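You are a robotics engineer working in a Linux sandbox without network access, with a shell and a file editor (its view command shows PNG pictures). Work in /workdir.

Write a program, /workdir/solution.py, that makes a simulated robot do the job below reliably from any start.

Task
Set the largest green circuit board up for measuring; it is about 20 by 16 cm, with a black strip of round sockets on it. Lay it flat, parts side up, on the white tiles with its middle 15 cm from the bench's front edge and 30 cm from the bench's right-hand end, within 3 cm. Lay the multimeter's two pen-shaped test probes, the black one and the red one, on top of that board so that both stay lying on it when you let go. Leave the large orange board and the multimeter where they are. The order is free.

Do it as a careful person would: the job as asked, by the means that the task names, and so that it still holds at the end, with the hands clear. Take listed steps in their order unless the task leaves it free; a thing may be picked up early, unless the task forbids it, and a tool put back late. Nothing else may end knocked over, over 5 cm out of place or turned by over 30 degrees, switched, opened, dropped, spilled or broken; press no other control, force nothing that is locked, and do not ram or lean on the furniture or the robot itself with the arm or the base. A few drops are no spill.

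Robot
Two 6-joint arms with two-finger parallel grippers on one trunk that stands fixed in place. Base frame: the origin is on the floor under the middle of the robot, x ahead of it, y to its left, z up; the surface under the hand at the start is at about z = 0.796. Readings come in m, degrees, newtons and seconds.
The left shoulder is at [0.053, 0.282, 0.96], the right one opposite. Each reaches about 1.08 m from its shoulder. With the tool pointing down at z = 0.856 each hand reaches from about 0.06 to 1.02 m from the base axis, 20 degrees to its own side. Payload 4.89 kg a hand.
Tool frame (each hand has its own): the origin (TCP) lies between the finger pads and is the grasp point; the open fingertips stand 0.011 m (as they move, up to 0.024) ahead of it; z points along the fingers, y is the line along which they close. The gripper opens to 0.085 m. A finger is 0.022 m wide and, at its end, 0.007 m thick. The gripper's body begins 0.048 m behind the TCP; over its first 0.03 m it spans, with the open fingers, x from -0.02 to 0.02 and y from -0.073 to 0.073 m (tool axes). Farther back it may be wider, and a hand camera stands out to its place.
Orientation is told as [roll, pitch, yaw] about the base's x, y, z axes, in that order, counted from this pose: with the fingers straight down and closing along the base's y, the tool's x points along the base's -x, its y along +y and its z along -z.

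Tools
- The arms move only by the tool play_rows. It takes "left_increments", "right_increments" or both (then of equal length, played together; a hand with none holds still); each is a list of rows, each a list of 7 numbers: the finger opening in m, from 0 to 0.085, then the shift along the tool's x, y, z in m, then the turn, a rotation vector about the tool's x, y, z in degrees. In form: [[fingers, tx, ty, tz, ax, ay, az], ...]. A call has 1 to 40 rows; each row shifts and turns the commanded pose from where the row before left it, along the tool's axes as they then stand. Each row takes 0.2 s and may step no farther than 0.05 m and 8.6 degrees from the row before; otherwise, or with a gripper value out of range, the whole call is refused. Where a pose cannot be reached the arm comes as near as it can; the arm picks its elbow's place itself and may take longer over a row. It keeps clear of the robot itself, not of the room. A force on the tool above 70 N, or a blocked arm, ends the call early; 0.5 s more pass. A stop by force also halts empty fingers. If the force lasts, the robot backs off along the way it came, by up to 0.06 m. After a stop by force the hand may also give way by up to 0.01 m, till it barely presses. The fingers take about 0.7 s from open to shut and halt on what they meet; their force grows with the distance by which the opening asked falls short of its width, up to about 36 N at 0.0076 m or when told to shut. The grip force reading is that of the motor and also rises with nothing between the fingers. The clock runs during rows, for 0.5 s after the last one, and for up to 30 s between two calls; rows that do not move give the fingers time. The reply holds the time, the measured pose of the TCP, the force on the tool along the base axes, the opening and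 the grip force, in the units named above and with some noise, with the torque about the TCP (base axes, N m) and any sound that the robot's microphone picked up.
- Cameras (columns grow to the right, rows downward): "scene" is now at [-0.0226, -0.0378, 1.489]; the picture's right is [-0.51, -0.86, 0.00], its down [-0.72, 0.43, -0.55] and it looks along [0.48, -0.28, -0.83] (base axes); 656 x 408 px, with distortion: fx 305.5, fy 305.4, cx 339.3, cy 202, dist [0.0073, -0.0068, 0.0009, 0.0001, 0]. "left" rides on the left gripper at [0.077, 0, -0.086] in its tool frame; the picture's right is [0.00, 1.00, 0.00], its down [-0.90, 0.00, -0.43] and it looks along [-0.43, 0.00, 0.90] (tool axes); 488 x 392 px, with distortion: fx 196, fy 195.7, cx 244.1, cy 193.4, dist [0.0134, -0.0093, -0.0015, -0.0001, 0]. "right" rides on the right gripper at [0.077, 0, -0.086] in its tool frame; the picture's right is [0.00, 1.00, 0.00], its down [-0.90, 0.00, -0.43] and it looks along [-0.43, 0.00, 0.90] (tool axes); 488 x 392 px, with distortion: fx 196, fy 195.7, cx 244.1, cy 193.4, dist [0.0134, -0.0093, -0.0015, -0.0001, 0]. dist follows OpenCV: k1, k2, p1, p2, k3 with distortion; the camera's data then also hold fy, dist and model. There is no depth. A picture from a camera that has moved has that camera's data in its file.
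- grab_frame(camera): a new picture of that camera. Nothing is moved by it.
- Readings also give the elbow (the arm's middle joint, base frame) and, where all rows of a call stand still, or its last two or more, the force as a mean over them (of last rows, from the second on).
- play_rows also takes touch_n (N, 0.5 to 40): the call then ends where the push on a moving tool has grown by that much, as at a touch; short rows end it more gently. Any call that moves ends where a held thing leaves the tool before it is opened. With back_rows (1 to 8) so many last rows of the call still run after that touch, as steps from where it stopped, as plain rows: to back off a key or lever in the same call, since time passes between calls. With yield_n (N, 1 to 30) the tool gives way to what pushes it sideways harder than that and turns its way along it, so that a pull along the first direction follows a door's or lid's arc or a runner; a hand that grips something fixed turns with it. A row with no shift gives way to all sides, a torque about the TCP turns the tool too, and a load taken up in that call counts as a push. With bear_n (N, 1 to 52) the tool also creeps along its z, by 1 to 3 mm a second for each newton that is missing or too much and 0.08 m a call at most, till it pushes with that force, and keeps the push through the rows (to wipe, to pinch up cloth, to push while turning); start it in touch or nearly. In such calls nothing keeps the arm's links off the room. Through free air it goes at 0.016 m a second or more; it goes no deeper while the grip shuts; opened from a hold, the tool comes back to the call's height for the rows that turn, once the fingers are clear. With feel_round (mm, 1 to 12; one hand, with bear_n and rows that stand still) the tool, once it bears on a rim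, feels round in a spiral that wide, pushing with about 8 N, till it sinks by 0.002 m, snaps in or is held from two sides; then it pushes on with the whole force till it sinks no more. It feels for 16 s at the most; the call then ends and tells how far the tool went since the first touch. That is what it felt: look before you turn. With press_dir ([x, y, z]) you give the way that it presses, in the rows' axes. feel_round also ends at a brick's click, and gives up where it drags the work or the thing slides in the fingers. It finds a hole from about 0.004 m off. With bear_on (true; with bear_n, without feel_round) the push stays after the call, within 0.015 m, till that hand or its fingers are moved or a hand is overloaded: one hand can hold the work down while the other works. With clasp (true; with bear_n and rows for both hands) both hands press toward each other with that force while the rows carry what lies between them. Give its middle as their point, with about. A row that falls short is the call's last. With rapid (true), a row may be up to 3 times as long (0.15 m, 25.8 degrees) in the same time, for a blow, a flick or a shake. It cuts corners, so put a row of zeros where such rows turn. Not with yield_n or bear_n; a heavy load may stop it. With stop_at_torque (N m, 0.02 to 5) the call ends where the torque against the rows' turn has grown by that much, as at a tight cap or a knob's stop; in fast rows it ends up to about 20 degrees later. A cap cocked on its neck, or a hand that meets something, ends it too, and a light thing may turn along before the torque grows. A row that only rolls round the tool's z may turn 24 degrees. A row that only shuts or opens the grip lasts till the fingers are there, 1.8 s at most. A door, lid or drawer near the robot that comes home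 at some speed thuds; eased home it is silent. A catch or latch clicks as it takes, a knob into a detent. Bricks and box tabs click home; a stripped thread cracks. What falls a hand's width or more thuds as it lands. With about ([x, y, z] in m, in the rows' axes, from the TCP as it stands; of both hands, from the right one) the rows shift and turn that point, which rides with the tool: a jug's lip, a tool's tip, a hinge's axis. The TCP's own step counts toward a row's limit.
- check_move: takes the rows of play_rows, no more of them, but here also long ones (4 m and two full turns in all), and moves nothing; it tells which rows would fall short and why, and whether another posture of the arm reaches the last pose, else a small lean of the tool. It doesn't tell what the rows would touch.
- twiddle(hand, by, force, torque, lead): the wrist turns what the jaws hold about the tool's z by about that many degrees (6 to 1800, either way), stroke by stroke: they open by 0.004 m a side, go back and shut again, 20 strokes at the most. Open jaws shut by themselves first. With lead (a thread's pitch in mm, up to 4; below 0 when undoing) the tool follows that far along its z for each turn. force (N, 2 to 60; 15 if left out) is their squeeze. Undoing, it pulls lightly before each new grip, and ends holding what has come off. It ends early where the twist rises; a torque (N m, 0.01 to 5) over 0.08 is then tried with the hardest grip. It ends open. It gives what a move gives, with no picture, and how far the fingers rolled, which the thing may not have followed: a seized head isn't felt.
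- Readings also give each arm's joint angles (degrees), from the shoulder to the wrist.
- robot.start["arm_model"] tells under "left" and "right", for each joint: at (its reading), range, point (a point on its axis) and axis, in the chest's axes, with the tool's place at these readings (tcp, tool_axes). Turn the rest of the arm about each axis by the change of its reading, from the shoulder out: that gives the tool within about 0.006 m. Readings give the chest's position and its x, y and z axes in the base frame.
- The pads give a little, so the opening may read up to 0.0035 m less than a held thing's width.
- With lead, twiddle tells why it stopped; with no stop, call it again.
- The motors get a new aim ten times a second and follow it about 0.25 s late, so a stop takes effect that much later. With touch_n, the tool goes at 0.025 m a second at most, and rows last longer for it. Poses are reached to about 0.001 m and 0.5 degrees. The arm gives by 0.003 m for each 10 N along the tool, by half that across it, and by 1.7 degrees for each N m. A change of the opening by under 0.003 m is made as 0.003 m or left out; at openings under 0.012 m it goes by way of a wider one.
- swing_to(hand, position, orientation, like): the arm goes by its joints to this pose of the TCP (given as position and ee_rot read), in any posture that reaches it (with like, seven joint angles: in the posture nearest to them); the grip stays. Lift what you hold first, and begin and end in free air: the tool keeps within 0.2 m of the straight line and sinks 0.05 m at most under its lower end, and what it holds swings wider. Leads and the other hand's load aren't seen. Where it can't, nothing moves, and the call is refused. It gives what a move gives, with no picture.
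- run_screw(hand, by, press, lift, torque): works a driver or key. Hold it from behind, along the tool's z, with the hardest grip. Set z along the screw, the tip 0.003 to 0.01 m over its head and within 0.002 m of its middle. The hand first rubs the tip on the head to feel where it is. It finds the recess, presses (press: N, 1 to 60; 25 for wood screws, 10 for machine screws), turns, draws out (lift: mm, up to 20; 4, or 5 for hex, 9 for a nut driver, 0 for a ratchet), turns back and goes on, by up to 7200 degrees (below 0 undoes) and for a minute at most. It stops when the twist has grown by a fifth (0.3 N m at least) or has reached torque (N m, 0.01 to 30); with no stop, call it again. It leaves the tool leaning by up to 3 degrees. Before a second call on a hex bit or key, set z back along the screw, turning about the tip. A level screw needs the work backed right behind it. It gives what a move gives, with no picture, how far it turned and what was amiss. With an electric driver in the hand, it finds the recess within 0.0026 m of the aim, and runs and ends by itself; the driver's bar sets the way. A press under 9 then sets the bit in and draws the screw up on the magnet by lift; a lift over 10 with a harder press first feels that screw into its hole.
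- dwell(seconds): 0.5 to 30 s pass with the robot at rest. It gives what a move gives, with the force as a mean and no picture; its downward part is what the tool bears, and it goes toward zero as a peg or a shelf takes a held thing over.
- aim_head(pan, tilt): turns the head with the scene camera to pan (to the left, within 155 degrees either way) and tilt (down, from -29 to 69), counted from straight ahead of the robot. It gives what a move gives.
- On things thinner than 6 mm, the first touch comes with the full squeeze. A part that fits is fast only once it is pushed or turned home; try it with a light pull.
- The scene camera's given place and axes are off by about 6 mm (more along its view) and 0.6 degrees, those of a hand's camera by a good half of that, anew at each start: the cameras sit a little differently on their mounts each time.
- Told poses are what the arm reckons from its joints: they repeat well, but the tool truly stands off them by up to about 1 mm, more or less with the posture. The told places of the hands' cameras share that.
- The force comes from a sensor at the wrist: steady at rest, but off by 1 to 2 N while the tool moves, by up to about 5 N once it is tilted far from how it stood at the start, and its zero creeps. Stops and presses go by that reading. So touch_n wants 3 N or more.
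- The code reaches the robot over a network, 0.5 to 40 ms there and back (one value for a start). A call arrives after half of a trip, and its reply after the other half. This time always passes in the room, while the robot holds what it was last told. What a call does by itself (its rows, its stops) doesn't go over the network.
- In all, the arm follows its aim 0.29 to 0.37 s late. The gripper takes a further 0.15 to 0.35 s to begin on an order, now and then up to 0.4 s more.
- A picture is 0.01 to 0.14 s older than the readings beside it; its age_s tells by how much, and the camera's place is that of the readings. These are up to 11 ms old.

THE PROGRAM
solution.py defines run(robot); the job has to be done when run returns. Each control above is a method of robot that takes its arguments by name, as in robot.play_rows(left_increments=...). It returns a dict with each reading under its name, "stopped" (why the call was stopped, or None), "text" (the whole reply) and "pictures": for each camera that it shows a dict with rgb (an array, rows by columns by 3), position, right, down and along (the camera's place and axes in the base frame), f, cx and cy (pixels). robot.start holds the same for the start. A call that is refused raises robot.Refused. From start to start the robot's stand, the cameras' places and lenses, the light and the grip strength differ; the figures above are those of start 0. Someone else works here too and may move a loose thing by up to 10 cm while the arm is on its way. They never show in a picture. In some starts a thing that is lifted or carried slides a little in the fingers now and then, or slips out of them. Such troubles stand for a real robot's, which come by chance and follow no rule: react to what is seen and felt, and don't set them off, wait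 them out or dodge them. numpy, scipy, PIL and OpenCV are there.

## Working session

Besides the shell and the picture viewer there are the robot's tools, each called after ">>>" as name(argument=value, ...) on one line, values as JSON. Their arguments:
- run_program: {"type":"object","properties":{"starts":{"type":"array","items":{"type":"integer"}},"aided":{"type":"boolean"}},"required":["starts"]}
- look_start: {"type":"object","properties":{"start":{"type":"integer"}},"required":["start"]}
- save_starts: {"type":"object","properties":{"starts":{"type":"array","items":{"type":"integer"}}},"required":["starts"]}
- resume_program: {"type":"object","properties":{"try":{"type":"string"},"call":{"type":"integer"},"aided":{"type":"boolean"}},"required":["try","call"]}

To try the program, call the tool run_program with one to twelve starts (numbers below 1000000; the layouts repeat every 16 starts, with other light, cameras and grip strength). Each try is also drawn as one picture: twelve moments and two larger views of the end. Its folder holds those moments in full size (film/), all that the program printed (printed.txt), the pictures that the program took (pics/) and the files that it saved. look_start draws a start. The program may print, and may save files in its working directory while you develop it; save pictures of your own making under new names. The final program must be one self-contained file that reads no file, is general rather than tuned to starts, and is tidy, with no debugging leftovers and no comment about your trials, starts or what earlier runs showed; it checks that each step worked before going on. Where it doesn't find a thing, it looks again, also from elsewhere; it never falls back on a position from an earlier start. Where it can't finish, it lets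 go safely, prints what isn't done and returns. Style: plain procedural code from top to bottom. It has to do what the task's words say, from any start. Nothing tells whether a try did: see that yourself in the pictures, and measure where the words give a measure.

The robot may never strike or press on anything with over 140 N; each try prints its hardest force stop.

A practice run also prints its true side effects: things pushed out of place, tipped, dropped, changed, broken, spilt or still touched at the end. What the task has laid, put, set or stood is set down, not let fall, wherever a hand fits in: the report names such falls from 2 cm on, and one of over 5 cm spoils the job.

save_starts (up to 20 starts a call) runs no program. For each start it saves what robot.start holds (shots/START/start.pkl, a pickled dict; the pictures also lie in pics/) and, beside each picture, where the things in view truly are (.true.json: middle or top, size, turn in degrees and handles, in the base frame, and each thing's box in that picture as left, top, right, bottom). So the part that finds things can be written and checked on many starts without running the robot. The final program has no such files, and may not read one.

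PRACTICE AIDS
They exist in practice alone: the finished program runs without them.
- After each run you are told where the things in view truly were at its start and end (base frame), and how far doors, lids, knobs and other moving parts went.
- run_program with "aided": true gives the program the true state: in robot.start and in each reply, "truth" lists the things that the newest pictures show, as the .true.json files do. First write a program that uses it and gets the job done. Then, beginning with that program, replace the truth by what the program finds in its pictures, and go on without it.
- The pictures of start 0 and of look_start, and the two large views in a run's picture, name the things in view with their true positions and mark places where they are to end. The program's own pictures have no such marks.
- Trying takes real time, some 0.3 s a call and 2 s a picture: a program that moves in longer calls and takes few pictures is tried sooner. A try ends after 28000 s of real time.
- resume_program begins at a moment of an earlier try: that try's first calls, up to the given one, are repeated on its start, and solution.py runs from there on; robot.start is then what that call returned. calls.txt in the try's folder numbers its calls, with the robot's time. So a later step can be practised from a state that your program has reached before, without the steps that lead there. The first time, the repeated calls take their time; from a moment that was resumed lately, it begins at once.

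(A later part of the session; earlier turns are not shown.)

View /tmp/m2005.png

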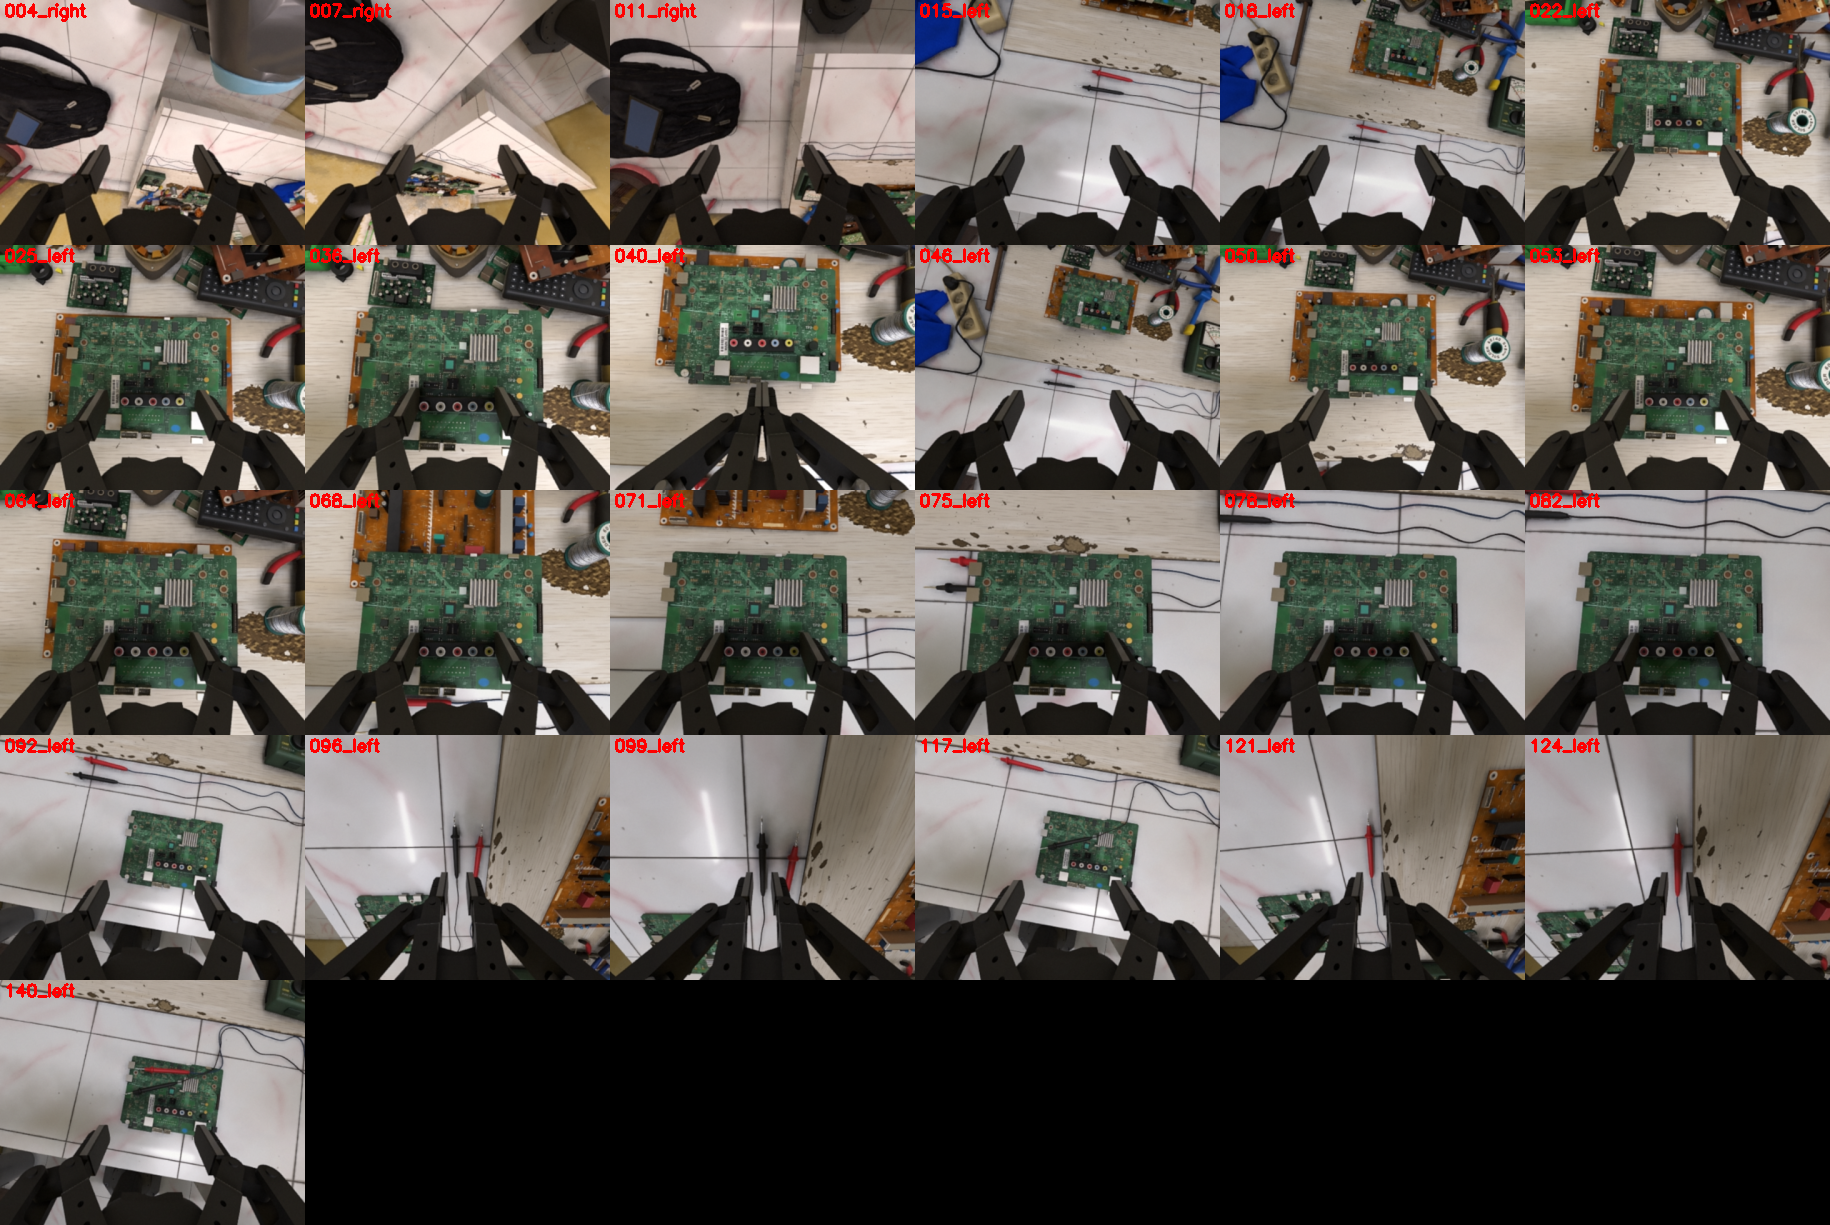

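View /tmp/m2008.png

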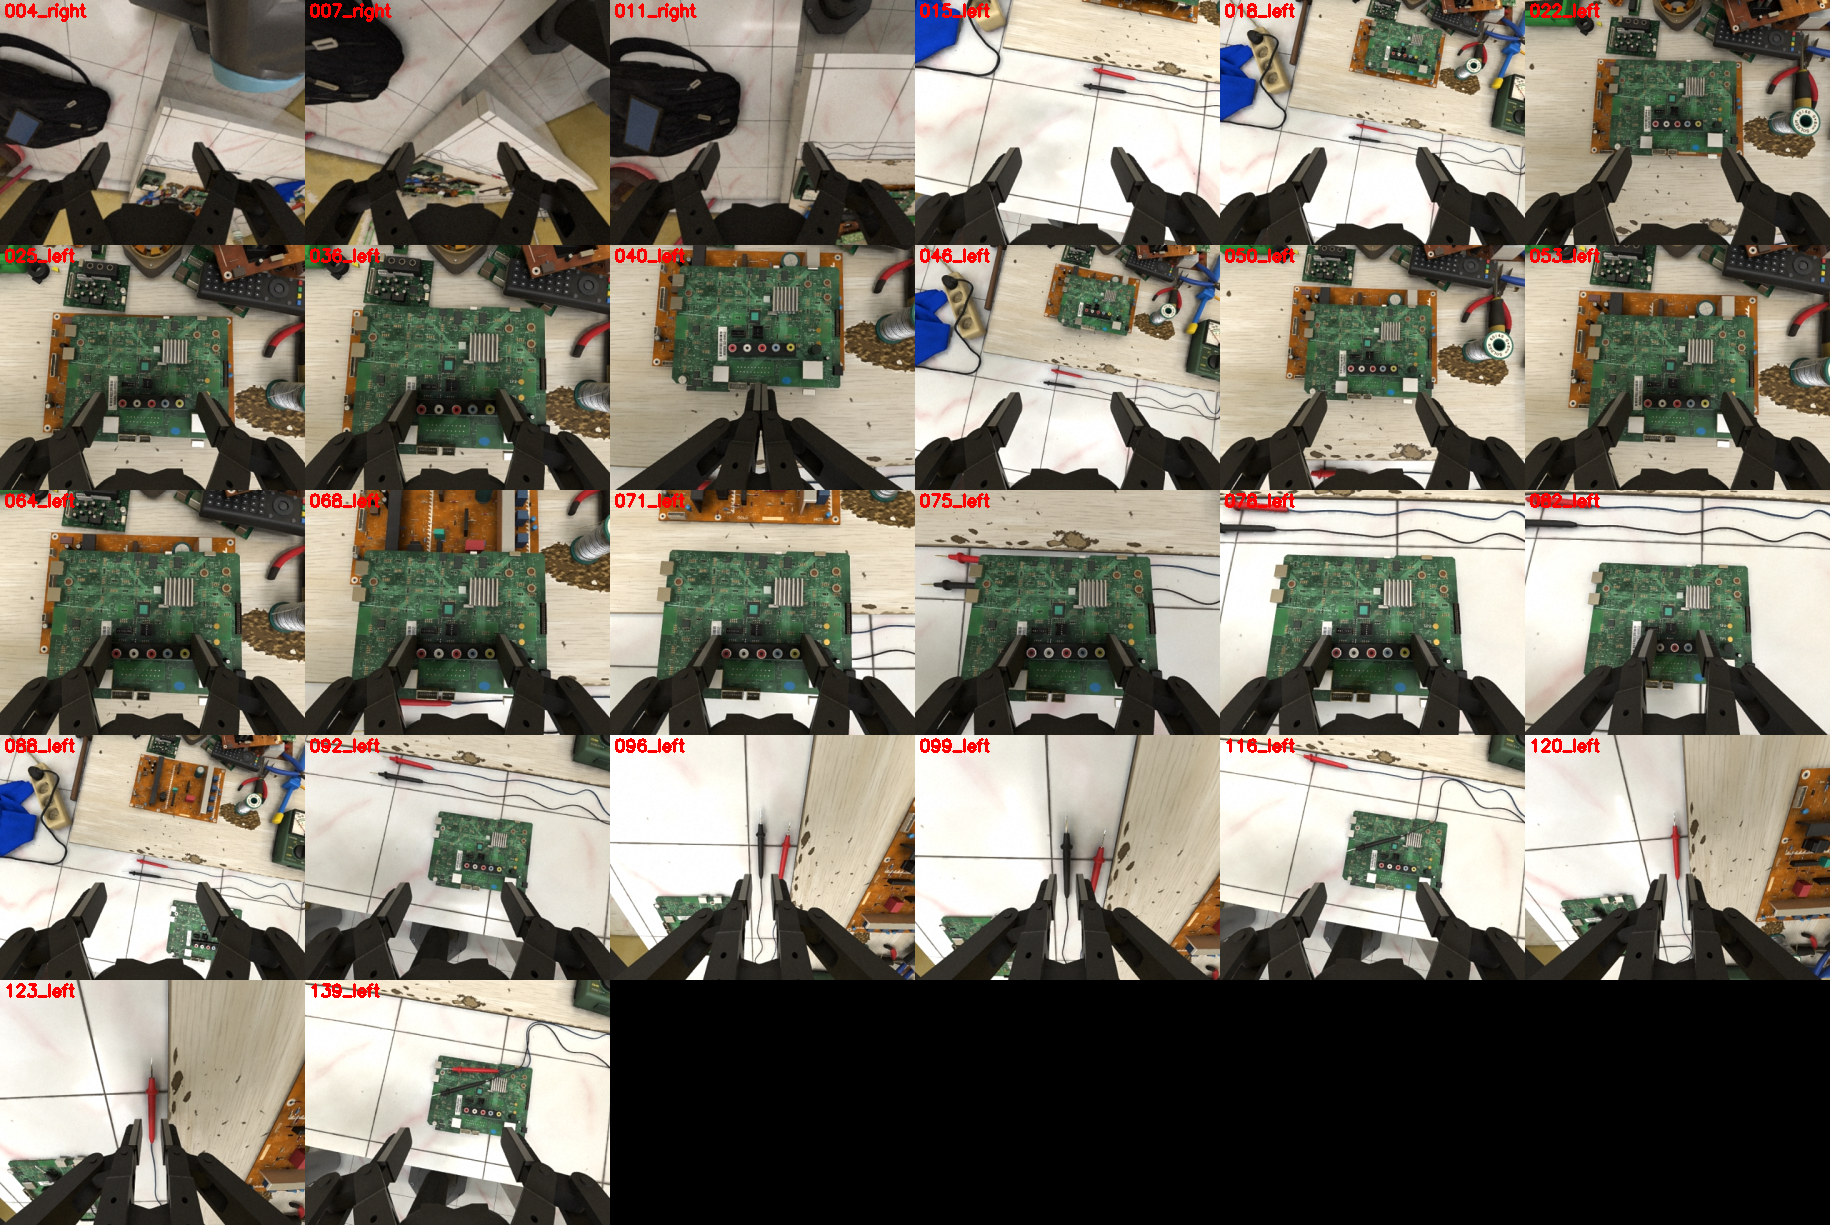

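View /workdir/runs/023_start2008/film.png

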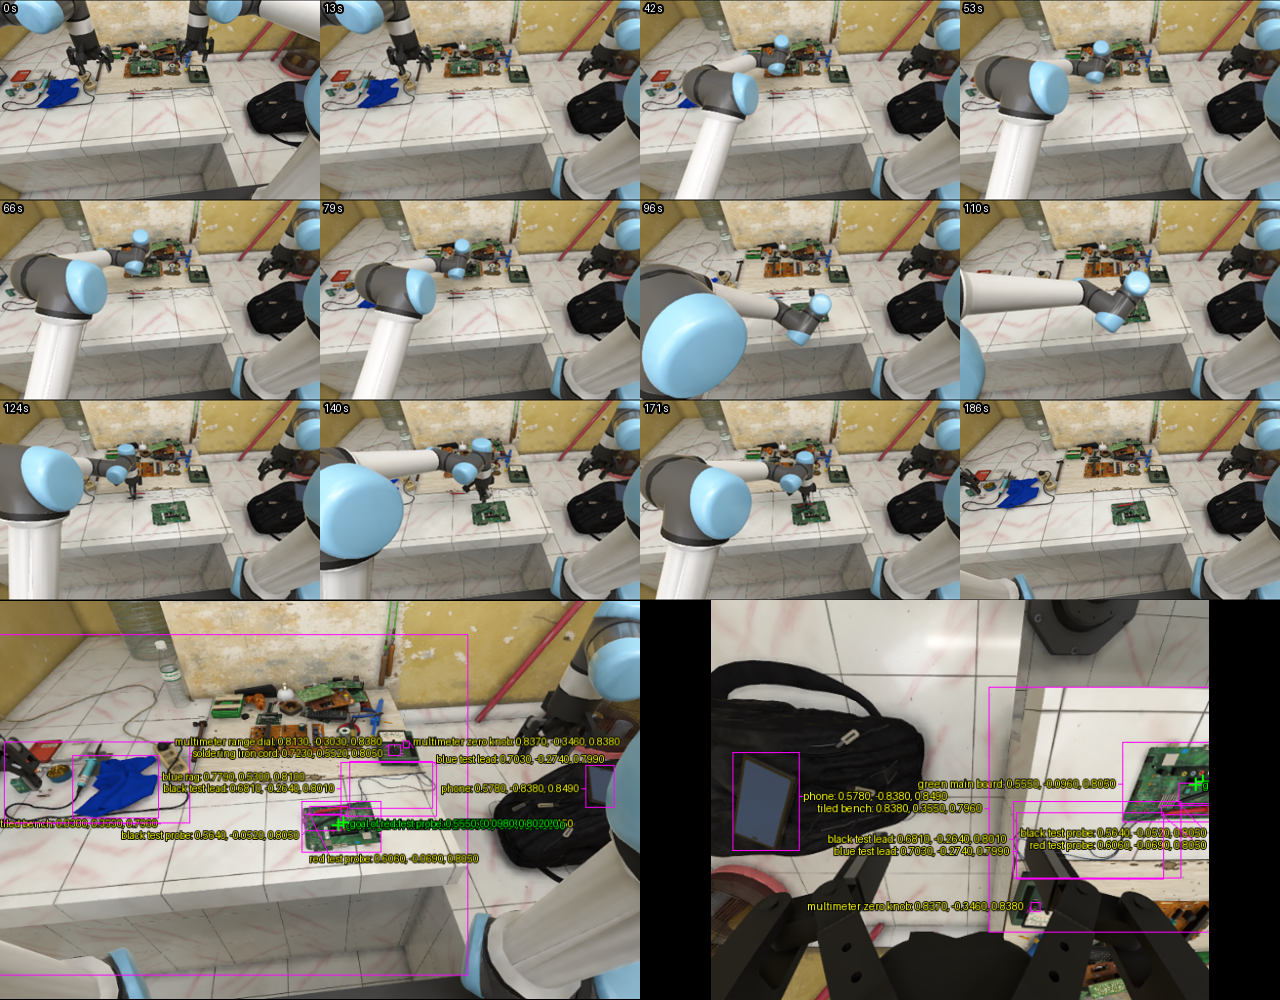

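```bash
cd /workdir && python3 - <<'E'
import numpy as np
A,B,C=(0.55,-0.135),(0.60,-0.085),(0.55,-0.085)
R={2000:(A,(.55,-.135),(.56,-.089,111),(.599,-.107,97)),2001:(B,(.602,-.082),(.612,-.036,112),(.652,-.054,97)),
2002:(C,(.556,-.087),(.565,-.043,113),(.605,-.058,96)),2003:(A,(.55,-.134),(.561,-.088,110),(.6,-.105,97)),
2004:(B,(.598,-.083),(.609,-.037,110),(.648,-.056,97)),2005:(C,(.557,-.091),(.566,-.045,113),(.608,-.062,97)),
2006:(A,(.551,-.137),(.56,-.091,110),(.599,-.11,98)),2007:(B,(.603,-.087),(.611,-.042,113),(.652,-.059,97)),
2008:(C,(.555,-.096),(.564,-.052,116),(.606,-.069,98)),2009:(A,(.548,-.138),(.558,-.092,111),(.598,-.112,97)),
2010:(B,(.603,-.089),(.611,-.043,112),(.652,-.062,97)),2011:(C,(.544,-.092),(.555,-.044,111),(.595,-.065,98))}
for s,(g,b,k,r) in R.items():
    print(s,'board off %.0f mm'%(1000*np.hypot(*(np.array(b)-g))),'probe middles from board middle (mm)',[tuple(int(round(v)) for v in 1000*(np.array(p[:2])-b)) for p in (k,r)])
E
cat > /tmp/last.py <<'E'
import glob,cv2,numpy as np
ims=[]
for s in range(2000,2012):
    f=sorted(glob.glob(f'/workdir/runs/023_start{s}/pics/*_left.png'))[-1]
    im=cv2.resize(cv2.imread(f)[70:290,150:410],None,fx=1.7,fy=1.7,interpolation=cv2.INTER_CUBIC)
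    cv2.putText(im,str(s),(4,20),0,0.7,(0,0,255),2); ims.append(im)
cv2.imwrite('/tmp/last.png',np.vstack([np.hstack(ims[i:i+4]) for i in range(0,12,4)]))
E
python3 /tmp/last.py
```

```text
2000 board off 0 mm probe middles from board middle (mm) [(10, 46), (49, 28)]
2001 board off 4 mm probe middles from board middle (mm) [(10, 46), (50, 28)]
2002 board off 6 mm probe middles from board middle (mm) [(9, 44), (49, 29)]
2003 board off 1 mm probe middles from board middle (mm) [(11, 46), (50, 29)]
2004 board off 3 mm probe middles from board middle (mm) [(11, 46), (50, 27)]
2005 board off 9 mm probe middles from board middle (mm) [(9, 46), (51, 29)]
2006 board off 2 mm probe middles from board middle (mm) [(9, 46), (48, 27)]
2007 board off 4 mm probe middles from board middle (mm) [(8, 45), (49, 28)]
2008 board off 12 mm probe middles from board middle (mm) [(9, 44), (51, 27)]
2009 board off 4 mm probe middles from board middle (mm) [(10, 46), (50, 26)]
2010 board off 5 mm probe middles from board middle (mm) [(8, 46), (49, 27)]
2011 board off 9 mm probe middles from board middle (mm) [(11, 48), (51, 27)]
```

View /tmp/last.png

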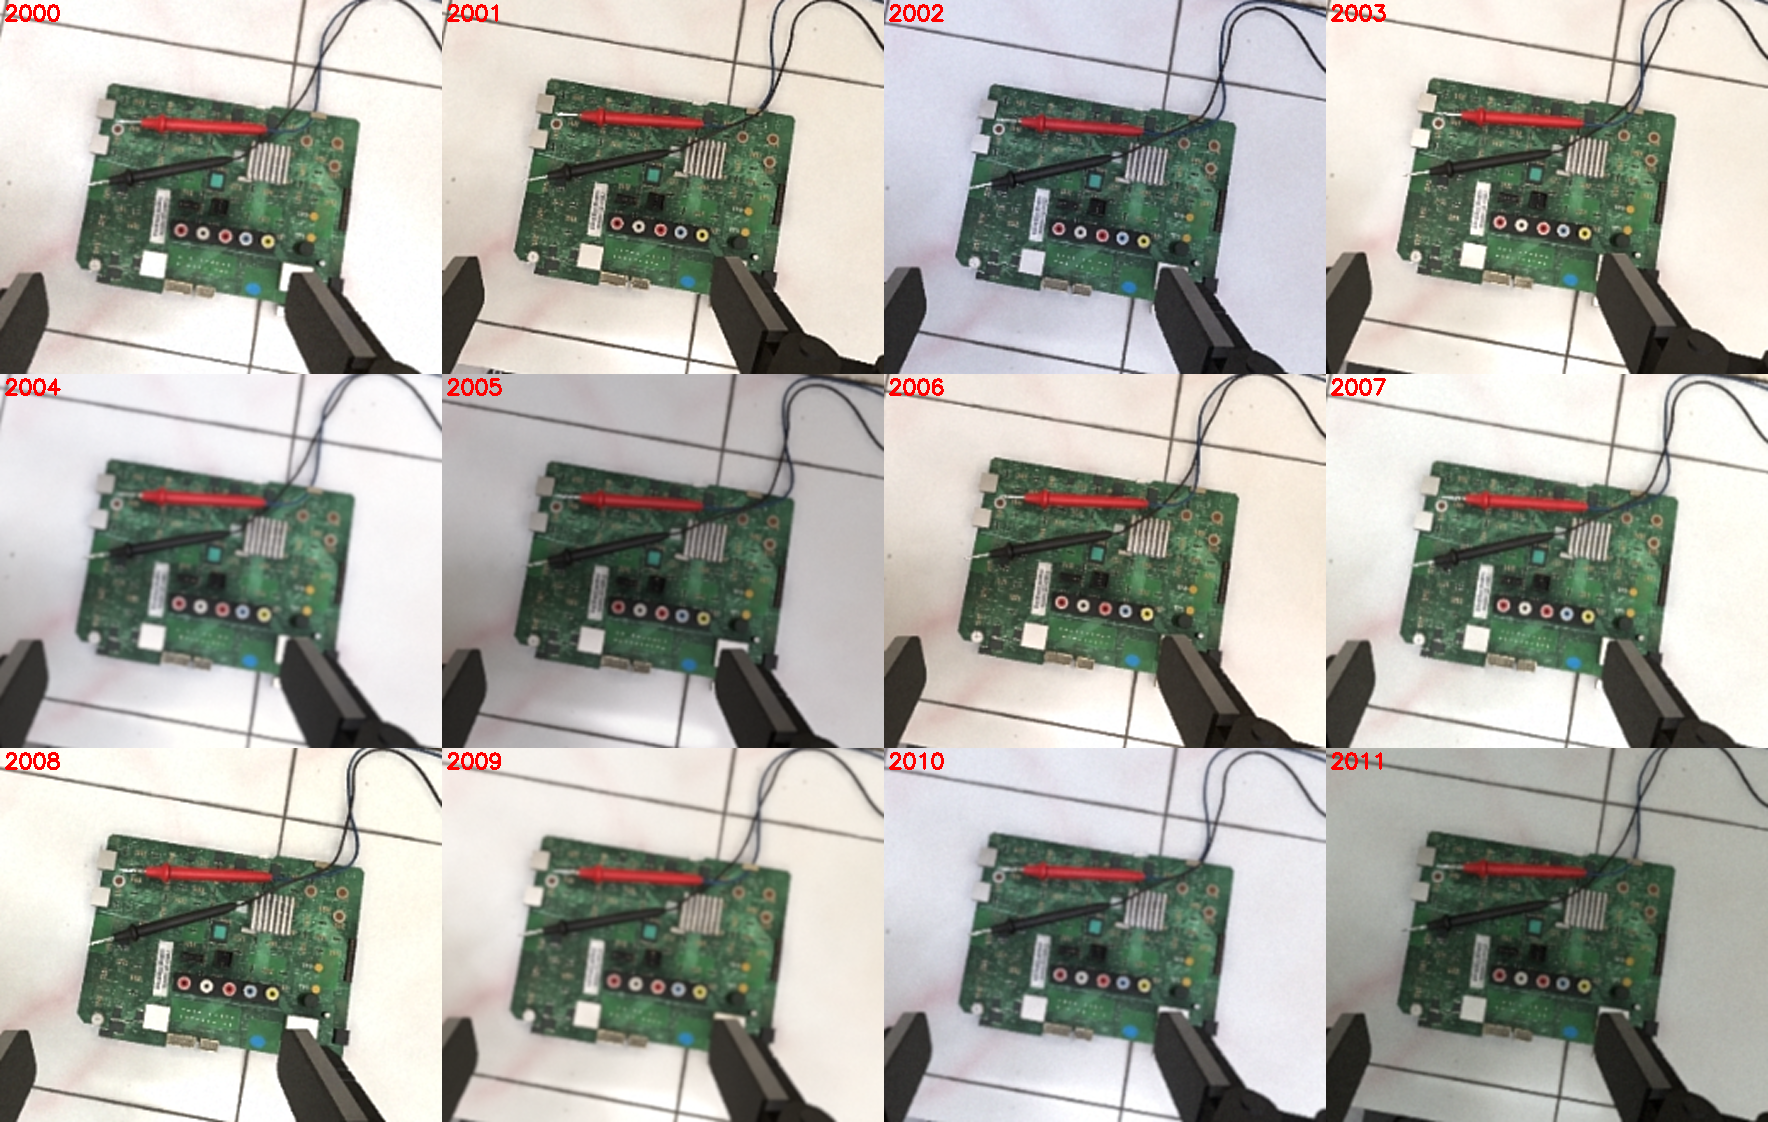

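```bash
cd /workdir && cmp solution.py runs/023_start2011/solution.py && echo "same as tried" && grep -nE "^import|^from|print\(" solution.py
```

```text
same as tried
2:import cv2
3:import numpy as np
4:from scipy.ndimage import map_coordinates
5:from scipy.optimize import least_squares, minimize
6:from scipy.spatial.distance import cdist
7:from scipy.spatial.transform import Rotation
880:        print("The bench's corner was not found.")
886:            print("The green board was not found.")
912:        print("A move was refused:", refusal)
919:        print("Not done: the green board is not at its place." if thing == "board" else
922:        print("The board lies at its place with both probes on it.")
```

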